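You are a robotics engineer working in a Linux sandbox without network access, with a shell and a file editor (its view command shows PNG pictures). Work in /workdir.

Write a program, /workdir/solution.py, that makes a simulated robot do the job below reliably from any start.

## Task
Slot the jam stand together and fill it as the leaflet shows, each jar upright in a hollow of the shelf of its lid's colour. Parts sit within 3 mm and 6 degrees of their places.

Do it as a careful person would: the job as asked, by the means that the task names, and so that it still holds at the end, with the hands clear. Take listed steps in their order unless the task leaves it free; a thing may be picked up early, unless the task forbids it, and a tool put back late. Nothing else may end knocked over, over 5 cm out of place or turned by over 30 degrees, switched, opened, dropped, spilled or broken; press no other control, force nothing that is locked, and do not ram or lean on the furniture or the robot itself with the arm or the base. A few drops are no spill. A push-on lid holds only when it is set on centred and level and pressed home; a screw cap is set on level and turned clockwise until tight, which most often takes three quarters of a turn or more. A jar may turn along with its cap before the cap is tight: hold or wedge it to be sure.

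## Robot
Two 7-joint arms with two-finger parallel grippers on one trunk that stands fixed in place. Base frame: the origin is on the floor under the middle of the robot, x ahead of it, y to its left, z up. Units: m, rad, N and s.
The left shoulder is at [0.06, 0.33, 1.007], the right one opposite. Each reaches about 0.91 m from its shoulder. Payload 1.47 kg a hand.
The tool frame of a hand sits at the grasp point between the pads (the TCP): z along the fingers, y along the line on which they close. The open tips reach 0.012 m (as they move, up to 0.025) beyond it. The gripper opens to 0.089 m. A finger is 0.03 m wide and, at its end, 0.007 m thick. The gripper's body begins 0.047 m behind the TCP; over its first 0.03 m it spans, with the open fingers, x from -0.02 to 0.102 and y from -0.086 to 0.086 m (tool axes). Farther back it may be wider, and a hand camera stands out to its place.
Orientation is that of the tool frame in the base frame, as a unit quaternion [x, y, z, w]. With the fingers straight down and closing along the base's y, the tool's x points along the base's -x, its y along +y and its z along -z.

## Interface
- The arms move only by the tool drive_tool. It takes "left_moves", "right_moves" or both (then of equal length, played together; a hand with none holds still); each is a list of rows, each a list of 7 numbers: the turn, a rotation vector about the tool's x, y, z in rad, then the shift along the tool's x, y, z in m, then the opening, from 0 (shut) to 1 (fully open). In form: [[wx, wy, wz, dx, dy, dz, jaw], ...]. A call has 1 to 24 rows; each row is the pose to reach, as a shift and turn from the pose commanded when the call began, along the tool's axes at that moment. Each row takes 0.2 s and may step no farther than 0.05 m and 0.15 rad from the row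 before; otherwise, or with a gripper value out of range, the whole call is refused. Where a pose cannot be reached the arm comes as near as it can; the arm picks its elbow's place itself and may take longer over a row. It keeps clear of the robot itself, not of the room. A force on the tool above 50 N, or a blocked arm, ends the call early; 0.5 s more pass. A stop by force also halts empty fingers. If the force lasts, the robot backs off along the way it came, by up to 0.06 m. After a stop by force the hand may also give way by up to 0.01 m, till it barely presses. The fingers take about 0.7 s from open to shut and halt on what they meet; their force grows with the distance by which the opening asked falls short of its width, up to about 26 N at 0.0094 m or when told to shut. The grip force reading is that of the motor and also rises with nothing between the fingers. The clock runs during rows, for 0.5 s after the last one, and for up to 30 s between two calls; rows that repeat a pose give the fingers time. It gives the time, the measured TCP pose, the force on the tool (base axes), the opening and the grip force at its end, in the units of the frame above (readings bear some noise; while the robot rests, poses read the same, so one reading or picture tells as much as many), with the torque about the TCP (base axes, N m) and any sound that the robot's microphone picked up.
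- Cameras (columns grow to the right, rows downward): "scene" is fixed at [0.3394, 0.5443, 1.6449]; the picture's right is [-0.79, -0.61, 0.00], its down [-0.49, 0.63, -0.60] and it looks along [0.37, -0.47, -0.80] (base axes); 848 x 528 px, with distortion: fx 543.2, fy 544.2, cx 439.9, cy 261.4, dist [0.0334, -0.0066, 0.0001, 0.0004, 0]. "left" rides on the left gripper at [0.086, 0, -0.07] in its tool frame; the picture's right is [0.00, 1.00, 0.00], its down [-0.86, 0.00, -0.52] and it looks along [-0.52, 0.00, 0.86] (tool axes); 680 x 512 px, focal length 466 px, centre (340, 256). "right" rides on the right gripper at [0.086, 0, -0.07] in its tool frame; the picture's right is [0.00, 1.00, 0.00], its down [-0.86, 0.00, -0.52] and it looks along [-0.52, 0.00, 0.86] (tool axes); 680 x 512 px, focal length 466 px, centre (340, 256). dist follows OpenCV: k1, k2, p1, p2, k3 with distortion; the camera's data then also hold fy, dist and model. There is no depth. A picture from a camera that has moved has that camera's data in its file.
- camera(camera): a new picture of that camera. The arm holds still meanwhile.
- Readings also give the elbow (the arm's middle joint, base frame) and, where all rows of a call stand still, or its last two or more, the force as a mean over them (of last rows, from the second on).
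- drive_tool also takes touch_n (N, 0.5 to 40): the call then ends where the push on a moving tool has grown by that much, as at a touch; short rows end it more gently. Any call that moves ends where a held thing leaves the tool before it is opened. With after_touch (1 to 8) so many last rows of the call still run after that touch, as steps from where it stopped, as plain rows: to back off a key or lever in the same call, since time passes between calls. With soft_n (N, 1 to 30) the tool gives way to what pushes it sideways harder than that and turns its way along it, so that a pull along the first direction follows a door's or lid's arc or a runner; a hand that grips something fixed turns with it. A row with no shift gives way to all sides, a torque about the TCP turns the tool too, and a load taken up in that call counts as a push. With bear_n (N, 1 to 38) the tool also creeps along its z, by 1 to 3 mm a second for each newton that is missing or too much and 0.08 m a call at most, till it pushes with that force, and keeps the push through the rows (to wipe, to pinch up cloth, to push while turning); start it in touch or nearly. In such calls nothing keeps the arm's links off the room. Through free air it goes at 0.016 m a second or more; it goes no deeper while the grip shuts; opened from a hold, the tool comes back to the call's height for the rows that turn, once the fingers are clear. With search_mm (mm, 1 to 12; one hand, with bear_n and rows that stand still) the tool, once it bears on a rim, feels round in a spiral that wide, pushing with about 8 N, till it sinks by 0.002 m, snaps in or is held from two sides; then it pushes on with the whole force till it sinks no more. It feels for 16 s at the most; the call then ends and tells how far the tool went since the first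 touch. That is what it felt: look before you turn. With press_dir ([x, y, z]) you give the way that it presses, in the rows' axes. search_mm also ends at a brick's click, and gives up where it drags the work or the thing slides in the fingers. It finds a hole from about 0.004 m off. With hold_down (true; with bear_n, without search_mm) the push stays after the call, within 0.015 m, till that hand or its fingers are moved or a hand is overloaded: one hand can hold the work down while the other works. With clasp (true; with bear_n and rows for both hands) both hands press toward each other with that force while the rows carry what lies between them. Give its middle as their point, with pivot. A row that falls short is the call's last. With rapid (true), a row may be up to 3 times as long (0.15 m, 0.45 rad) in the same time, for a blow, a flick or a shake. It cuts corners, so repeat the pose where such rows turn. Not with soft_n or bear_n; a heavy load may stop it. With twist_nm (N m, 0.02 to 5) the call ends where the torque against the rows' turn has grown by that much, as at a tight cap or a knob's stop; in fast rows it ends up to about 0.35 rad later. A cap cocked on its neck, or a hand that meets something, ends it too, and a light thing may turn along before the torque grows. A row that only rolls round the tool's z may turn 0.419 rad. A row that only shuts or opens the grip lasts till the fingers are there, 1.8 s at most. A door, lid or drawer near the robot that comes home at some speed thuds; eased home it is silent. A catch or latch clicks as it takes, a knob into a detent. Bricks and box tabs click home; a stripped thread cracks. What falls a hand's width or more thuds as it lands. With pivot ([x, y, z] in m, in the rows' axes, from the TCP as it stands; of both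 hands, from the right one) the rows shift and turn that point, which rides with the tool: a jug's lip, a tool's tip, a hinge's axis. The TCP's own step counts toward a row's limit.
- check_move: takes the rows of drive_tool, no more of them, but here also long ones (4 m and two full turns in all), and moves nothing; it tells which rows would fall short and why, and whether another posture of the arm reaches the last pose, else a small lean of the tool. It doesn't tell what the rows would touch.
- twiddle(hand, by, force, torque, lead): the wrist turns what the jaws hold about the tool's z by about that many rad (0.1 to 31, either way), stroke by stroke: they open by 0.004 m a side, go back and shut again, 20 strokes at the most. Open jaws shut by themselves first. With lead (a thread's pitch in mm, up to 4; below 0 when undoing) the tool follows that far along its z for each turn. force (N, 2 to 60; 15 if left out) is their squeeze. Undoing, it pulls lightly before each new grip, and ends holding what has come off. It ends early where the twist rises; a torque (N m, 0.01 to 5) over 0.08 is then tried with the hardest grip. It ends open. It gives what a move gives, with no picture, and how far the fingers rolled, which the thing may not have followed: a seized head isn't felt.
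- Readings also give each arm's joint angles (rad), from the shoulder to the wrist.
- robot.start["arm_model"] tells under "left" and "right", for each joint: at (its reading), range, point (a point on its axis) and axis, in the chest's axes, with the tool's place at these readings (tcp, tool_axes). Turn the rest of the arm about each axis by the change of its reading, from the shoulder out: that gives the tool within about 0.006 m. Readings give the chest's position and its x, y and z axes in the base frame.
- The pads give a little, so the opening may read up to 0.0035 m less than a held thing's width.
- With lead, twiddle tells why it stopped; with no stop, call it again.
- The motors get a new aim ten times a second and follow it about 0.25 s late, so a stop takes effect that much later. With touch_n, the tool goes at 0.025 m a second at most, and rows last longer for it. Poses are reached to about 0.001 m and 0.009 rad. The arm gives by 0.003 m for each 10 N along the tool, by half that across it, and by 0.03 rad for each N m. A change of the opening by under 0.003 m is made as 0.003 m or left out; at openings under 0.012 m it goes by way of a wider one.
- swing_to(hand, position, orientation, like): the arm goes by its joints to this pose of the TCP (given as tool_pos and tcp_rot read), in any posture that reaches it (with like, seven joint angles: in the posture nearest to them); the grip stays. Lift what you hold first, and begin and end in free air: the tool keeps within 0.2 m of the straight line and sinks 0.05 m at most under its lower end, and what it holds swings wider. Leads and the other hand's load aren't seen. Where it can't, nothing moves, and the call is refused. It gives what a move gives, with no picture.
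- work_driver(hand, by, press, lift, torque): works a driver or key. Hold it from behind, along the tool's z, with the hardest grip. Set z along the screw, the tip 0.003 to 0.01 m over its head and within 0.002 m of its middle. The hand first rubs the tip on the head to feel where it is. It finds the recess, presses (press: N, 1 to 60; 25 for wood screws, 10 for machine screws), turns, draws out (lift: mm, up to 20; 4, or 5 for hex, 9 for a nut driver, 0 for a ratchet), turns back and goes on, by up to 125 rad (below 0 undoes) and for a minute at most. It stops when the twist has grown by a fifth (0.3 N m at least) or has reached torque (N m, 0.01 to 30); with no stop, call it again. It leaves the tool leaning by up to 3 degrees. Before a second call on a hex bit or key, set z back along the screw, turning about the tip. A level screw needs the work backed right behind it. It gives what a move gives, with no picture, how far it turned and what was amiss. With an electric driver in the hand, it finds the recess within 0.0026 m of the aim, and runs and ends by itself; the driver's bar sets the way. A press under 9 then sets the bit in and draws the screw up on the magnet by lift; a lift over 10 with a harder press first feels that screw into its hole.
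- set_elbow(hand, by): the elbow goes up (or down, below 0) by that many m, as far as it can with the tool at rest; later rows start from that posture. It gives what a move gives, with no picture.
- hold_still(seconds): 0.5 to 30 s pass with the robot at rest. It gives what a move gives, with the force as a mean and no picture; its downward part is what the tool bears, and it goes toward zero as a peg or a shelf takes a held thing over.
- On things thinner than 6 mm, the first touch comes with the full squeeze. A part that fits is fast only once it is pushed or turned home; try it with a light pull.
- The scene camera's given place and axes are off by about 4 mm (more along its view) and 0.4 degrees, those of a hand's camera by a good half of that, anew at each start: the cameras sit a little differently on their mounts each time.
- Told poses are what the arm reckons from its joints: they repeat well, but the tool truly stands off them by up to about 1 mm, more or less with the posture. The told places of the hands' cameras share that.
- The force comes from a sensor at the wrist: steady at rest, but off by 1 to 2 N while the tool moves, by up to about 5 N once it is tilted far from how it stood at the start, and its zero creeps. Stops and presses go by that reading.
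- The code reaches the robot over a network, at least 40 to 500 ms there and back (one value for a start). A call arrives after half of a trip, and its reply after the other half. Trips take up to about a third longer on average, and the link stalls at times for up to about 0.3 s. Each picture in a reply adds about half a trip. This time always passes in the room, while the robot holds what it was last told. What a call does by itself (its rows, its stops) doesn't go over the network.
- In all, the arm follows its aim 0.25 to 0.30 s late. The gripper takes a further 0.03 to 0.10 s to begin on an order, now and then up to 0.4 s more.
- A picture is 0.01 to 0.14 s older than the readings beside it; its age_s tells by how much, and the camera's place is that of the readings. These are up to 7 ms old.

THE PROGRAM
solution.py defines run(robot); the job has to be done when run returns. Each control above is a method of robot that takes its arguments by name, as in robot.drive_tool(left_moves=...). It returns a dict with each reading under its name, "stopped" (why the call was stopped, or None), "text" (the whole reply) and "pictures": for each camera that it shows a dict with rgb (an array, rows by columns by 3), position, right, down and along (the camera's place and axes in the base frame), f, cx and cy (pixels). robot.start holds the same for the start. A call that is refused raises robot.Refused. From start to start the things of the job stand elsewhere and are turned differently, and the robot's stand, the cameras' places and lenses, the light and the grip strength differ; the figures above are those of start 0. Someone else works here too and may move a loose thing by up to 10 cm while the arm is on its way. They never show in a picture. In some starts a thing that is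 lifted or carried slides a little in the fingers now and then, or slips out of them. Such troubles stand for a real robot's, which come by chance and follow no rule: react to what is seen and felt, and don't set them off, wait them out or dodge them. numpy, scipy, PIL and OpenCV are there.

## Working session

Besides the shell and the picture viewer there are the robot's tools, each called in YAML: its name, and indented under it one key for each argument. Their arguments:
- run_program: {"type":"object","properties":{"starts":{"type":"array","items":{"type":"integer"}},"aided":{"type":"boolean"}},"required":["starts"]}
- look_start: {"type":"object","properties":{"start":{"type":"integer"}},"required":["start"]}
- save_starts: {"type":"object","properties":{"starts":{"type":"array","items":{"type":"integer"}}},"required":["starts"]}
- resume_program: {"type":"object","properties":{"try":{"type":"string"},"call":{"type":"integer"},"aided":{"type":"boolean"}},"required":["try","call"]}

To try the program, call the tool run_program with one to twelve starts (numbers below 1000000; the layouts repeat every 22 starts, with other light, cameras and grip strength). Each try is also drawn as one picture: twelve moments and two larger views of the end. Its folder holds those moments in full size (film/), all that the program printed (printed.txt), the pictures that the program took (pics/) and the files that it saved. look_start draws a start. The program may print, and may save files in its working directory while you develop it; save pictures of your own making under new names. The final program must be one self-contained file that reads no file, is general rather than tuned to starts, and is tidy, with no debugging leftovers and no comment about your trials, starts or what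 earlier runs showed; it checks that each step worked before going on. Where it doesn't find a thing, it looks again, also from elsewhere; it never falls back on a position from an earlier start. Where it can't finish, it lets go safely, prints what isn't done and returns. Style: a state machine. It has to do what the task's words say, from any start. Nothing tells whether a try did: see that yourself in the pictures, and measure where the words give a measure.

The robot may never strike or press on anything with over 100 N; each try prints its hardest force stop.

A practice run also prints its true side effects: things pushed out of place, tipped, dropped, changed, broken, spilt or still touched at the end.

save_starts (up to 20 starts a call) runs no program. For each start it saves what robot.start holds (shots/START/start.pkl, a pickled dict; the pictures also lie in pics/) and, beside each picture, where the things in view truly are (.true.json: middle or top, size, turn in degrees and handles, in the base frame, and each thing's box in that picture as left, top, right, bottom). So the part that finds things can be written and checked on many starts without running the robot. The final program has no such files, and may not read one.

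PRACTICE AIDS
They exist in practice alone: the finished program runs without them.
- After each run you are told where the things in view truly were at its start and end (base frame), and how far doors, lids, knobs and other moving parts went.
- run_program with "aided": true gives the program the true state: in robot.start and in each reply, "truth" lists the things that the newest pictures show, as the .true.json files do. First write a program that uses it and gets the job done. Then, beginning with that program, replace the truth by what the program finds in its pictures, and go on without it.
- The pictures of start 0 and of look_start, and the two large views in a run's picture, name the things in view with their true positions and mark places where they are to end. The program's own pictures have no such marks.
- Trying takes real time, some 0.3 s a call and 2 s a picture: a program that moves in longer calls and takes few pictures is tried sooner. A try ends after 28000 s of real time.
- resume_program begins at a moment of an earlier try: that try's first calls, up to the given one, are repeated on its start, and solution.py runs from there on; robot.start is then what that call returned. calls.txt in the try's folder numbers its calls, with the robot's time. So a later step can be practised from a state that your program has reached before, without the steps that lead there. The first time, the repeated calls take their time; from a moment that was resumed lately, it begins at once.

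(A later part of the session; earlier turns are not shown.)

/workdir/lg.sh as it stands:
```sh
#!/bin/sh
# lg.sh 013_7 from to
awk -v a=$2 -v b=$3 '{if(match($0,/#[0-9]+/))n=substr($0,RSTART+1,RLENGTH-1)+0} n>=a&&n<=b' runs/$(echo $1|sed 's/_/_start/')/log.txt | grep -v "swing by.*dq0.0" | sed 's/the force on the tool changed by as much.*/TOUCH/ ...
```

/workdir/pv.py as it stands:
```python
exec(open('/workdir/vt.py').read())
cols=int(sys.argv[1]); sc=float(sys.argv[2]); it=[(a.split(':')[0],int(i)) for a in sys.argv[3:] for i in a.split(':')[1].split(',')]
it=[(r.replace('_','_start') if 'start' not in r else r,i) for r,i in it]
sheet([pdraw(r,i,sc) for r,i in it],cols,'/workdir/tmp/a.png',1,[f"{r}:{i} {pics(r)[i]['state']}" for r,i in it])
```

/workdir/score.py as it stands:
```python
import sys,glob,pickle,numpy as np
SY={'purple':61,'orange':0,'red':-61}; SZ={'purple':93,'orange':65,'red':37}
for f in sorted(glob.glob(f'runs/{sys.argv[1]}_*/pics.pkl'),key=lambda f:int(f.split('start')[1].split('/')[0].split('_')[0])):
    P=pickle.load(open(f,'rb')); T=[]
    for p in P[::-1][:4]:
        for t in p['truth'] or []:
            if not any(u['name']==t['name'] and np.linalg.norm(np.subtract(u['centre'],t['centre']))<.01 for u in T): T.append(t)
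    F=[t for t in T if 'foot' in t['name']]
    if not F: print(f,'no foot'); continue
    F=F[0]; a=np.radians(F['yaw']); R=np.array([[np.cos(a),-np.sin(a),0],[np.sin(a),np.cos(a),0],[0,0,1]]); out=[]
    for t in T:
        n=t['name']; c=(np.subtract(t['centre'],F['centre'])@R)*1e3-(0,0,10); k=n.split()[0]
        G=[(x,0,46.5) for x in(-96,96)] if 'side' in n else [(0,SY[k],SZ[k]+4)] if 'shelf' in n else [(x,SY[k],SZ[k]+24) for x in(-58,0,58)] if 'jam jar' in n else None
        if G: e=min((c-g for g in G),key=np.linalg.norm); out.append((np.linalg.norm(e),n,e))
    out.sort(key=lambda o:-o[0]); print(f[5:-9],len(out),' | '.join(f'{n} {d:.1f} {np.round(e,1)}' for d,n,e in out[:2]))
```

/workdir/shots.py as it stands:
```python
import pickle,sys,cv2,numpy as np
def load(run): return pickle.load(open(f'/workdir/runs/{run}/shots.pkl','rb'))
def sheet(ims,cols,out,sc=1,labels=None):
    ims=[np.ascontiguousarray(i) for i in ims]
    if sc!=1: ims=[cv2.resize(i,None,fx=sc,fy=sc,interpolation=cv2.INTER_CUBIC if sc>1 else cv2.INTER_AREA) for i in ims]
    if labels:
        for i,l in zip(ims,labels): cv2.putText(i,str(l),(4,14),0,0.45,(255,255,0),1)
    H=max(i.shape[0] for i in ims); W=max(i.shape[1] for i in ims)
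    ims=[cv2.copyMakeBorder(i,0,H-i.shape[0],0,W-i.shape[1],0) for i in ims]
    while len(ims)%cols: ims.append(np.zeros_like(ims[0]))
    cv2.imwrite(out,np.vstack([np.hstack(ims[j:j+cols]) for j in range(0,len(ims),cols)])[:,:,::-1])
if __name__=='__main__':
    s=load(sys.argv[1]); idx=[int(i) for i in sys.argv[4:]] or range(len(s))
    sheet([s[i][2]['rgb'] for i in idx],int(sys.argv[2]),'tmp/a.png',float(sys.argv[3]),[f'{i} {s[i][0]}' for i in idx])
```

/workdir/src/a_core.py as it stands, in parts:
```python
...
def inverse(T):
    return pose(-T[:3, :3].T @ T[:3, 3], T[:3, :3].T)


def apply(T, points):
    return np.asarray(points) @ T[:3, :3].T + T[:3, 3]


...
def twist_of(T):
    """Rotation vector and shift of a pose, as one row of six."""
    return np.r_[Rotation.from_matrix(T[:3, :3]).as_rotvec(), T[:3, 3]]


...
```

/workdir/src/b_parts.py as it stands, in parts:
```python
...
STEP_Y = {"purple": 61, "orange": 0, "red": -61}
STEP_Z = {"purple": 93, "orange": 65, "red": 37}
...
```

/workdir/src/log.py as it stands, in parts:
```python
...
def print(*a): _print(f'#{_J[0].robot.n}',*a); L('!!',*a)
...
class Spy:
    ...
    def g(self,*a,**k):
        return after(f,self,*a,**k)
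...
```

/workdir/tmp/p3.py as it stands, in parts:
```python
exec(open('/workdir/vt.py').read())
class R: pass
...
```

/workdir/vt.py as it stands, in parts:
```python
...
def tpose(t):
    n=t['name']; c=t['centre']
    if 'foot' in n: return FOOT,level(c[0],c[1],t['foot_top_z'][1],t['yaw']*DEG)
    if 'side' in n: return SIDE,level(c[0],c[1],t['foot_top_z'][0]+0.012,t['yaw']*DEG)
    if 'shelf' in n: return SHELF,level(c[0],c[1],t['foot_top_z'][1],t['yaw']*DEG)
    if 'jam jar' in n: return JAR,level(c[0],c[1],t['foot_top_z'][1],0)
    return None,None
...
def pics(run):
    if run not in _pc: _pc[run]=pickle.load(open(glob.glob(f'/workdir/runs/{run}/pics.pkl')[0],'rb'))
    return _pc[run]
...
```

```bash
cd /workdir && ./lg.sh 013_7 106 116 | grep -v pic;  ./lg.sh 013_7 122 142 | grep -v pic; ./lg.sh 013_7 156 170| grep -v pic; ./lg.sh 013_7 254 272 | grep -v pic
```

```text
     fit shelf n131 s0.94 d[-0.8 1.9 0.3 -0.2 -0.2 -0.1]
  #107 t209 l n1  at[667.6 30.0 901.2] home[-0.2 -0.1 16.9] F[0.1 0.1 -0.6] w58.1  
  #108 t210 l n1 T3 at[668.1 30.5 894.6] home[0.3 0.4 10.3] F[-0.3 0.2 -2.1] w58.1  TOUCH
  #109 t213 l n1 T8 at[668.8 29.5 884.7] home[1.0 -0.6 0.4] F[0.2 0.3 0.8] w58.1  TOUCH
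RELEASE #109 t213
  #110 t214 l n2  at[667.6 29.6 884.8] home[-0.2 -0.5 0.5] F[0.2 0.1 0.3] w70.3  
  #111 t215 l n1  at[667.5 29.9 904.8] home[-0.3 -0.2 20.5] F[0.1 0.2 0.0] w70.3  
  #112 t217 l n4  at[662.9 32.3 994.0] home[-4.9 2.2 109.7] F[0.3 0.1 -0.2] w70.3  
CHECK #112 t217
  #113 t219 l n5  at[663.1 32.7 994.5] err[-0.1 0.4 -0.2] F[0.2 0.1 0.1] w70.3  
     fit stand n242 s0.79 d[-0.1 0.3 -0.6 0.3 0.0 -0.2]
     fit shelf n205 s0.96 d[1.1 -0.2 2.2 0.6 0.7 0.5]
  off sh[0.3 1.1 -0.1]
PLAN #115 t220
  == orange shelf left cost 0.7 lean 30 at[0.0 2.1 15.9] w79 from[552.0 511.3 773.0] to[608.3 16.8 844.2] 
APPROACH #115 t220
  #122 t235 l n2 T3 at[551.8 508.8 786.2] err[-0.1 0.2 1.8] F[0.0 0.3 1.0] w85.5  TOUCH
  #123 t236 l n1  at[551.6 508.7 789.2] err[-0.3 0.1 -0.2] F[0.2 0.2 0.0] w85.5  
  #124 t238 l n2  at[551.9 508.9 789.4] err[0.0 0.3 -0.0] F[0.7 0.0 2.0] w77.9  
     fit shelf n111 s0.93 d[0.0 -0.1 -0.1 -0.1 -0.3 0.0]
  #126 t240 l n1  at[551.8 508.8 808.5] err[-0.1 0.2 -0.9] F[0.2 0.1 -0.6] w77.9  
CARRY #126 t240
  #129 t253 l n52  at[610.4 17.1 919.6] err[-0.1 -0.0 -0.3] F[0.0 -0.1 -0.6] w77.9  [0.5 0.4 0.2 1.8 -0.7 0.7 1.3]
     fit shelf n111 s0.88 d[0.5 0.5 -1.2 0.3 -0.1 0.2]
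     fit stand n321 s0.73 d[-0.1 -0.1 0.7 -0.4 -0.2 -0.2]
     fit side n30 s0.68 d[-0.0 0.1 -0.3 0.2 -0.0 -0.0]
     fit side n30 s0.75 d[-0.3 0.1 -0.1 0.2 0.6 0.0]
  #132 t257 l n6  at[610.6 17.5 886.9] err[-0.0 -0.3 0.2] F[-0.2 -0.2 -0.1] w77.9  
SEAT #132 t257
  #133 t258 l n1 T4 at[610.6 17.7 877.2] home[-0.0 -0.1 17.5] F[-0.2 -0.1 -0.1] w77.9  
     fit shelf n111 s0.89 d[-2.1 1.0 -0.2 0.1 0.1 0.3]
  #135 t259 l n1  at[610.9 17.7 876.4] home[0.5 -0.1 17.0] F[-0.2 0.0 -0.2] w77.9  
  #136 t261 l n1 T3 at[610.8 18.0 865.9] home[0.4 0.2 6.5] F[1.1 0.6 -1.8] w77.9  TOUCH
  #137 t263 l n1 T8 at[611.3 17.8 861.0] home[0.9 -0.0 1.6] F[1.5 0.2 -0.3] w77.5  TOUCH
  #138 t265 l n1 T14 at[611.7 16.8 861.1] home[1.3 -1.0 1.7] F[1.5 0.3 -0.1] w77.5  TOUCH
RELEASE #138 t265
  #139 t266 l n1 T8 at[611.7 18.3 861.0] home[1.3 0.5 1.6] F[2.5 -1.6 -0.2] w77.5  
  #140 t267 l n2  at[610.7 19.6 861.2] home[0.3 1.8 1.8] F[-0.1 0.0 0.0] w86.5  
  #141 t268 l n1  at[610.2 19.5 881.4] home[-0.2 1.7 22.0] F[0.0 0.2 0.1] w86.5  
  #142 t270 l n4  at[610.5 19.3 970.7] home[0.1 1.5 111.3] F[0.0 0.1 -0.2] w86.5  
CHECK #142 t270
  #156 t294 l n1  at[555.8 421.0 808.8] err[0.5 -0.4 0.4] F[0.3 0.3 -0.8] w78.5  
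CARRY #156 t294
  #158 t304 l n46  at[550.6 4.3 892.6] err[-0.1 -0.0 0.8] F[0.1 0.1 -0.5] w78.5  [0.8 0.3 -0.1 2.0 -0.7 0.6 1.4]
     fit shelf n111 s0.89 d[-2.9 2.4 1.9 0.0 0.2 -0.2]
     fit stand n457 s0.82 d[-0.1 0.4 2.2 -0.3 0.1 -0.1]
     fit side n44 s0.58 d[0.2 0.1 0.3 0.3 -0.4 -0.1]
     fit side n52 s0.55 d[0.2 -0.1 0.1 -0.2 -0.7 -0.0]
  #161 t308 l n6  at[550.9 5.0 859.1] err[0.3 0.5 0.1] F[-0.1 0.3 -0.4] w78.5  
SEAT #161 t308
  #162 t309 l n1 T4 at[550.8 4.5 849.9] home[0.2 0.0 17.9] F[0.2 0.3 -0.2] w78.5  
     fit shelf n128 s0.78 d[4.9 -0.2 -3.8 0.1 -0.0 0.8]
  #164 t310 l n1  at[550.8 4.5 848.5] home[0.1 -0.1 17.3] F[0.0 0.0 -0.2] w78.5  
  #165 t312 l n1 T3 at[551.1 5.1 840.2] home[0.4 0.5 9.0] F[0.1 0.8 -0.7] w77.9  TOUCH
  #166 t314 l n1 T8 at[551.3 4.4 832.6] home[0.6 -0.2 1.4] F[0.6 0.2 0.5] w77.9  TOUCH
  #167 t316 l n1 T14 at[551.5 4.7 832.3] home[0.8 0.1 1.1] F[0.7 0.1 0.5] w77.9  TOUCH
RELEASE #167 t316
  #168 t317 l n2  at[551.2 4.3 832.2] home[0.5 -0.3 1.0] F[-0.1 0.1 0.3] w85.5  
  #169 t318 l n1  at[551.4 4.6 851.9] home[0.7 -0.0 20.7] F[0.0 0.2 0.1] w85.5  
  #170 t320 l n4  at[550.7 5.2 942.2] home[0.0 0.6 111.0] F[0.1 0.0 -0.1] w85.5  
CHECK #170 t320
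  #254 t502 r n7  at[596.9 -281.6 1101.1] err[0.4 0.7 1.1] F[0.4 0.5 0.2] w46.5  
  #256 t507 r n18  at[596.6 -282.6 839.0] err[0.2 0.1 -0.1] F[0.6 0.8 0.0] w46.5  [2.0 -0.7 -2.0 2.2 -0.7 0.6 -0.3]
     fit jar n114 s0.93 d[-0.0 0.0 0.0 0.1 -0.1 -0.1]
GRASP #257 t507
  #258 t509 r n2 T3 at[596.6 -282.5 796.6] err[0.1 0.2 -0.3] F[0.2 0.6 0.1] w46.5  
  #259 t511 r n2  at[596.8 -282.8 796.9] err[0.3 -0.1 -0.0] F[0.3 0.6 0.2] w37.3  
     fit jar n100 s0.98 d[0.1 -0.3 -0.0 -0.3 -0.4 -0.1]
  #261 t513 r n1  at[596.3 -282.5 817.4] err[-0.2 0.2 0.5] F[0.2 0.7 -0.5] w37.3  
CARRY #261 t513
  #262 t516 r n10  at[596.5 -282.7 1100.7] err[0.0 -0.0 0.7] F[0.3 0.5 -0.8] w37.3  [1.7 -0.5 -1.4 1.7 -0.4 1.2 -0.4]
  #263 REFUSED swing_to it found no way there; nothing moved
  #264 t521 r n33  at[647.0 35.1 1100.1] err[-7.5 -47.3 132.0] F[0.1 0.5 -0.6] w37.3  [3.1 -1.0 -1.6 1.0 -1.1 1.5 0.2]
!! CARRY: the arm fell short
RECOVER #264 t521
  #265 t522 r n1  at[646.2 34.9 1101.5] err[-0.8 -0.2 -18.6] F[0.2 0.8 -0.5] w37.3  
!! RECOVER: the arm fell short
RECOVER #265 t522
  #266 t523 r n1  at[646.2 33.8 1105.4] err[0.0 -1.1 -16.1] F[0.3 0.7 -0.7] w37.3  
!! RECOVER: the arm fell short
RECOVER #266 t523
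  #267 t524 r n1  at[645.9 34.2 1107.2] err[-0.3 0.4 -18.2] F[0.3 0.8 -0.5] w37.3  
!! RECOVER: the arm fell short
RECOVER #267 t524
  #268 t532 r n1 T3 at[645.6 34.0 916.6] err[-0.3 -0.2 166.6] F[0.3 0.7 0.4] w37.0  TOUCH
  #269 t534 r n2  at[645.6 34.0 916.6] err[-0.3 -0.2 -0.1] F[0.3 0.7 0.0] w48.8  
  #270 t535 r n3  at[645.8 33.8 996.0] err[-0.1 -0.4 -0.7] F[0.6 0.6 -0.4] w48.8  
     forget purple jar [648.6 36.6 1108.0]
SEEK #270 t535
  #271 t537 r n4  at[645.6 33.2 1099.5] err[-0.3 -1.0 -0.5] F[0.4 0.5 -0.2] w48.8  
  #272 t542 r swing by[-315.2 -613.1 50.8] dq3.8 off0.0 
```

```bash
cd /workdir && python3 pv.py 3 0.9 013_10:49,50,51,52,53,44
```

```text
(no output)
```

View /workdir/tmp/a.png

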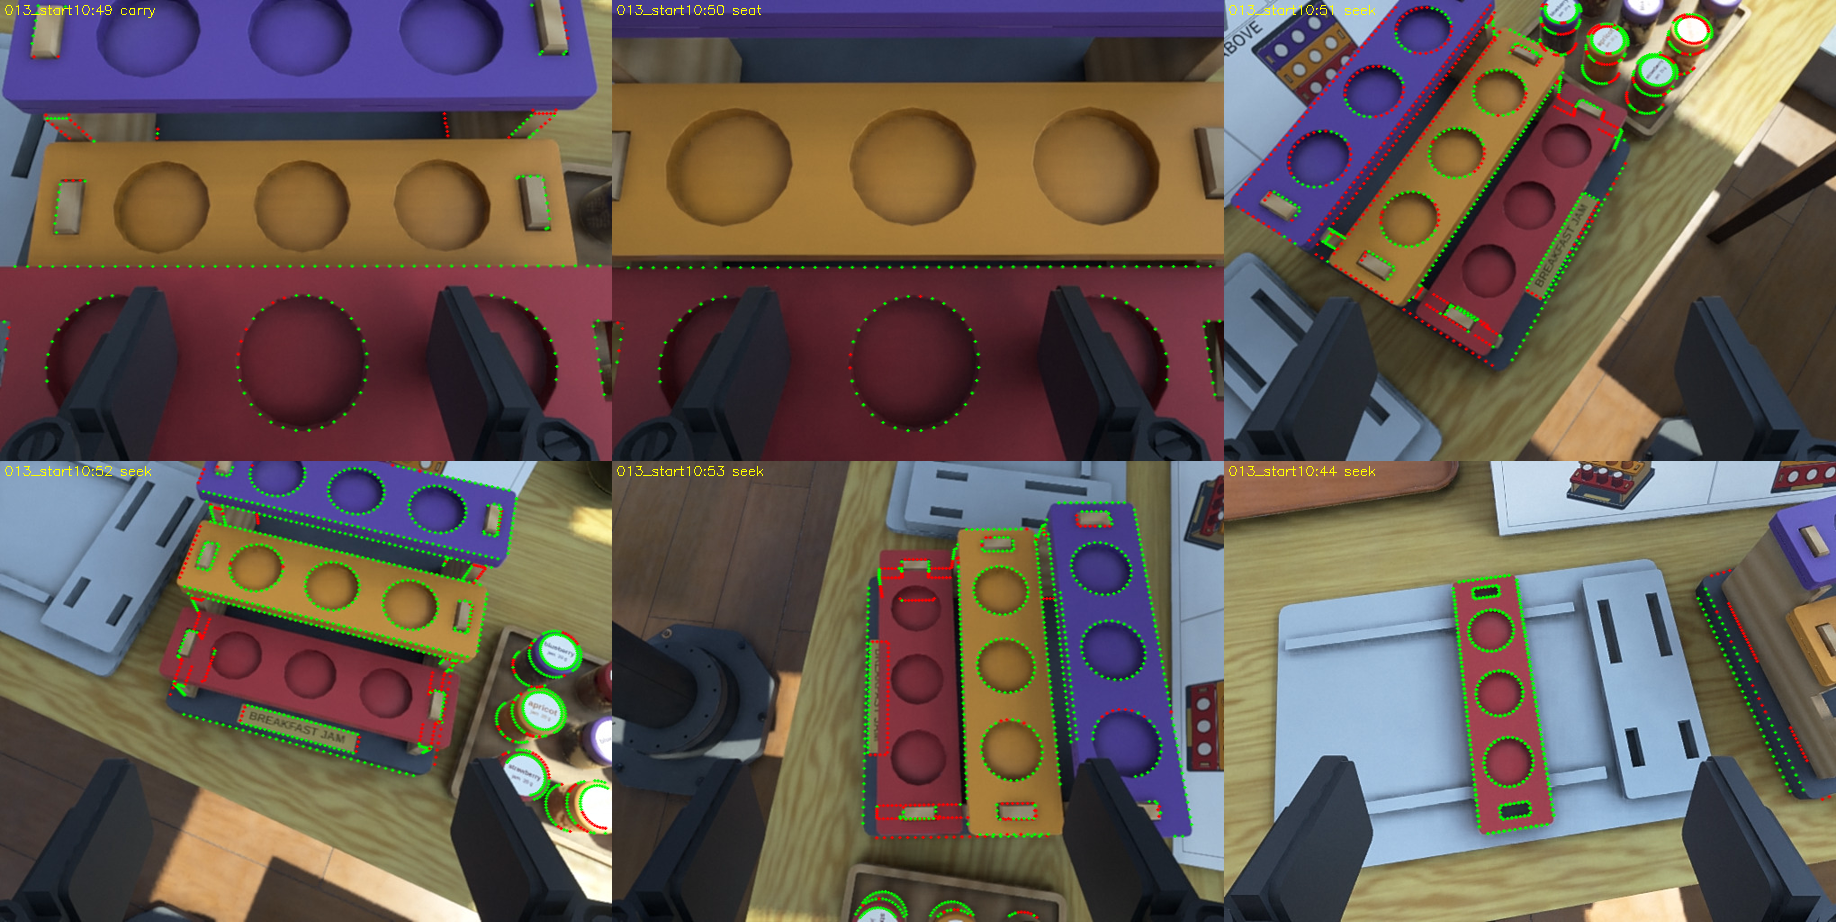

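```bash
cd /workdir && cat > tl.py <<'E'
exec(open('/workdir/vt.py').read())
# timeline of true offsets of seated parts (foot frame) and the error of the estimated foot
for r in sys.argv[1:]:
    P=pics(r.replace('_','_start')); F=None; last={}; line=r
    for i,p in enumerate(P):
        for t in p['truth'] or []:
            if 'foot' in t['name']: F=tpose(t)[1]
        for t in p['truth'] or []:
            n=t['name']; k=n.split()[0]
            if F is None or not('side' in n or 'shelf' in n): continue
            c=apply(inverse(F),t['centre'])*1e3; g=(np.sign(c[0])*96,0,46.5) if 'side' in n else (0,STEP_Y[k],STEP_Z[k]+4); e=c-g
            key=k[:3]+('+' if g[0]>0 else '-' if g[0]<0 else '')
            if np.linalg.norm(e)<10 and (key not in last or np.linalg.norm(e-last[key])>.5): last[key]=e; line+=f" | #{p['n']}{p['state'][:4]} {key}({e[0]:.1f},{e[1]:.1f},{e[2]:.1f})"
    print(line); line='  foot err:'; prev=None
    for p in P:
        for k,c,T,h in p['parts']:
            if k=='foot':
                e=twist_of(inverse(F)@T)*1e3
                if prev is None or np.linalg.norm(e[3:]-prev)>.9: line+=f" #{p['n']}({e[3]:.1f},{e[4]:.1f},{e[5]:.1f})"; prev=e[3:]
    print(line)
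E
python3 tl.py 013_7 013_10 013_0 013_15
```

```text
013_7 | #63chec ste+(0.1,0.0,0.5) | #90chec ste-(0.1,1.0,0.5) | #115chec ste+(1.1,-0.2,0.5) | #115chec pur(1.7,-0.0,-0.0) | #145chec ora(1.0,-0.2,-0.0) | #145chec pur(1.9,1.0,-0.0) | #173chec ste-(2.1,0.5,0.5) | #173chec ste+(2.1,-0.4,0.5) | #173chec red(1.4,0.4,0.0) | #173chec ora(2.2,0.6,-0.0) | #173chec pur(3.9,0.5,-0.0) | #198insp ste-(1.1,0.8,0.5) | #198insp ste+(1.1,-0.2,0.5) | #198insp red(0.4,0.6,0.0) | #198insp ora(1.2,0.8,-0.0) | #198insp pur(2.9,0.7,-0.0) | #220insp ste+(2.1,-0.4,0.5) | #220insp red(1.4,0.4,0.0) | #220insp ora(2.2,0.6,-0.0) | #220insp pur(3.9,0.5,-0.0)
  foot err: #13(-1.2,0.0,-1.4) #23(-0.2,0.0,0.0) #42(-0.7,-1.1,0.0) #54(-0.3,-0.2,0.3) #106(0.7,-1.5,-0.2) #149(1.7,-1.2,0.0) #176(3.3,-1.0,-0.5) #198(2.9,0.5,-0.5) #209(2.0,-0.7,-0.6) #220(2.0,0.6,-0.9) #231(2.9,-0.8,-1.0) #242(2.8,0.8,-0.8) #253(2.5,-0.9,-0.5) #325(3.3,-0.1,-1.0) #525(2.5,-0.7,-0.8)
013_10 | #62chec ste+(0.2,0.7,0.5) | #86chec ste-(-0.3,0.3,0.5) | #111chec ste+(0.3,-0.3,0.5) | #111chec pur(-0.3,0.1,-0.0) | #169chec ste-(0.7,0.4,0.5) | #169chec ora(0.0,0.0,-0.0) | #169chec pur(0.7,0.2,-0.0) | #224seek ste+(1.3,-0.2,0.5) | #224seek ste-(1.7,0.4,0.5) | #224seek red(1.3,-0.1,2.0) | #224seek ora(2.0,0.1,-0.0) | #224seek pur(2.7,0.3,-0.0)
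  foot err: #23(1.5,-0.1,0.1) #53(0.1,-0.8,-0.0) #77(0.7,-0.5,1.0) #159(0.6,-0.9,0.2) #233(2.6,-0.8,-0.6)
013_0 | #60chec ste+(-0.2,-1.5,0.5) | #101chec ste-(0.4,0.5,0.5) | #150chec ste+(-1.4,-0.7,0.5) | #150chec ste-(-1.5,0.1,0.5) | #150chec pur(-2.6,-1.0,-0.0) | #179chec ora(-1.9,-0.4,1.0) | #209chec ste+(-2.4,-1.0,0.5) | #209chec ste-(-2.5,-0.2,0.5) | #209chec red(-2.3,-0.1,1.0) | #209chec ora(-2.9,-0.7,-0.0) | #209chec pur(-4.7,-0.5,-0.0) | #238chec pur(-3.8,-0.3,-0.0) | #263chec ste+(-1.4,-0.7,0.5) | #313chec red(-1.3,0.1,1.0) | #313chec ora(-1.9,-0.4,-0.0) | #313chec pur(-2.8,-0.1,-0.0) | #336chec ste-(-1.5,0.1,0.5) | #361chec red(-1.3,0.1,0.0) | #361chec pur(-1.6,-0.8,-0.0) | #386chec ste+(-0.4,-0.5,-0.5) | #386chec ste-(-0.3,-0.7,0.5) | #386chec red(-0.1,-0.6,0.0) | #386chec ora(-1.0,-0.2,-0.0) | #386chec pur(-0.6,-0.6,-0.0)
  foot err: #13(-1.8,2.4,1.6) #23(-0.9,0.3,0.0) #51(-0.1,-0.3,0.2) #66(-1.1,-0.7,-0.0) #74(-0.9,0.5,-1.2) #87(-0.6,-0.1,-0.1) #127(-0.6,-1.4,-0.4) #154(-1.6,-0.9,-0.1) #198(-2.0,0.3,0.2) #216(-3.4,-0.1,-0.1) #340(-2.7,0.2,-0.7) #389(-1.5,-0.1,-0.3) #425(-0.6,-0.1,-0.4)
013_15 | #60chec ste+(0.2,1.3,0.5) | #85chec ste-(0.1,0.1,0.5) | #109chec pur(-0.5,-0.1,-0.0) | #167chec ste-(0.6,-0.8,0.5) | #167chec ora(0.0,0.0,-0.0) | #194chec red(0.5,0.1,0.0) | #194chec ora(0.9,0.5,1.0) | #194chec pur(0.3,0.4,-0.0) | #269chec ste+(0.2,1.3,-0.5) | #293chec ste+(0.2,1.3,0.5) | #293chec ora(0.9,0.5,-0.0) | #318chec red(1.4,0.6,0.0)
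  foot err: #11(-0.3,-2.8,-1.8) #23(0.7,0.1,0.0) #88(-0.0,0.1,0.9) #101(0.3,0.1,0.0) #198(1.2,0.1,0.5)
```

```bash
cd /workdir; awk '{if(match($0,/#[0-9]+/))n=substr($0,RSTART+1,RLENGTH-1)+0} n>=243&&n<=256' runs/013_start7/log.txt | grep -v -E "fit|pic" | cut -c1-150; echo; cat runs/013_*/log.txt | grep -E "swing by" | grep -v "dq0.0" | awk '{print $(NF-1),$NF}' | sed 's/dq\([0-9]\)\.[0-9]/dq\1/' | sort | uniq -c | sort -rn | head -20;  cat runs/013_*/log.txt | grep -oE " [lr] n[0-9]+ .*\[([-0-9.]+ ){6}[-0-9.]+\]" | sed -E 's/ err.*w[0-9.]+//' | awk '{q=$(NF-6); sub(/\[/,"",q); if (q+0>1.5||q+0<-1.5||$(NF-4)+0>1.5||$(NF-4)+0<-1.5||$(NF-2)+0>1.4||$(NF-2)+0<-1.4) print}' | head -40
```

```text
  #243 t477 l n21  at[519.2 67.3 1049.1] err[0.1 -0.3 -0.1] F[-0.3 0.4 0.2] w88.8  [-0.2 -0.3 0.8 2.4 0.8 0.2 -0.6]
  #245 t482 l n21  at[535.9 -59.4 1049.1] err[0.2 -0.8 -0.1] F[-0.2 0.3 -0.1] w88.8  [-1.4 -1.2 1.5 1.3 0.5 1.4 1.2]
  off si[0.6 0.7 -0.5] si[0.6 0.8 -1.4] sh[0.1 0.6 0.4] sh[-0.9 0.5 1.1] sh[-2.1 0.6 1.0]
PLAN #246 t482
  == purple jar right cost 0.6 lean 20 at[-4.1 -0.0 -0.8] w38 from[599.3 -279.3 797.9] to[657.2 84.8 908.9] 
APPROACH #246 t482
  #247 t487 l n2  at[536.0 -58.4 1100.1] err[0.3 0.2 0.1] F[-0.3 0.0 -0.2] w88.8  
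  #248 t489 l swing by[-205.6 638.2 49.6] dq1.5 off0.0 
  #249 t491 l n5  at[330.2 579.7 1149.7] err[0.2 -0.3 -0.3] F[0.0 0.2 0.1] w88.8  
  #250 t494 r swing by[267.3 296.8 -50.1] dq2.5 off0.0 
  #251 t499 r n14  at[596.4 -282.4 907.1] err[-0.1 -0.1 0.1] F[0.2 0.6 -0.1] w46.5  [1.9 -0.6 -1.8 2.1 -0.6 0.7 -0.4]
  #252 t499 r swing by[0.3 -0.1 0.4] dq0.0 off0.0 
  #254 t502 r n7  at[596.9 -281.6 1101.1] err[0.4 0.7 1.1] F[0.4 0.5 0.2] w46.5  
  #255 t503 r swing by[-0.3 -0.6 -1.1] dq0.0 off0.0 
  #256 t507 r n18  at[596.6 -282.6 839.0] err[0.2 0.1 -0.1] F[0.6 0.8 0.0] w46.5  [2.0 -0.7 -2.0 2.2 -0.7 0.6 -0.3]

     54 dq1 off0.0
     22 dq2 off0.0
     15 dq0 off0.0
      4 dq3 off0.0
      4 dq0 off0.1
      1 dq1 off0.1
 l n21  at[688.9 145.2 992.7]  [-2.0 -1.1 1.8 1.1 0.2 1.3 1.4]
 l n21  at[687.9 147.5 1000.3]  [-2.0 -1.0 1.9 1.2 0.1 1.3 1.4]
 r n16  at[599.5 -228.2 861.8]  [-0.3 0.2 0.4 2.2 -2.0 0.2 2.1]
 r n27  at[545.1 -299.4 999.8]  [-1.6 -1.3 1.4 1.9 0.5 1.3 1.2]
 r n20  at[515.7 -500.2 1000.3]  [1.2 -0.8 -1.6 2.0 0.0 1.1 -1.6]
 r n43  at[389.9 53.2 1000.3]  [-0.8 -0.9 1.6 1.9 0.1 1.1 1.5]
 r n21  at[514.0 -107.4 999.9]  [2.1 -0.9 -1.6 1.9 -0.1 1.2 -1.4]
 r n21  at[648.0 -340.9 1049.0]  [2.0 -1.3 -1.4 1.4 -0.5 1.4 -1.1]
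 r n21  at[520.4 -36.9 988.5]  [1.6 -0.1 -1.2 2.4 -1.2 -0.0 1.0]
 r n21  at[639.4 -81.5 988.6]  [2.5 -1.4 -1.5 1.3 -0.6 1.4 -1.2]
 l n21  at[533.7 -58.7 1049.1]  [-1.4 -1.0 1.7 1.3 0.2 1.3 1.3]
 r n14  at[596.4 -282.4 907.1]  [1.9 -0.6 -1.8 2.1 -0.6 0.7 -0.4]
 r n18  at[596.6 -282.6 839.0]  [2.0 -0.7 -2.0 2.2 -0.7 0.6 -0.3]
 r n10  at[596.5 -282.7 1100.7]  [1.7 -0.5 -1.4 1.7 -0.4 1.2 -0.4]
 r n33  at[647.0 35.1 1100.1]  [3.1 -1.0 -1.6 1.0 -1.1 1.5 0.2]
 l n21  at[534.6 -59.3 1049.0]  [-1.4 -1.0 1.7 1.3 0.2 1.3 1.3]
```

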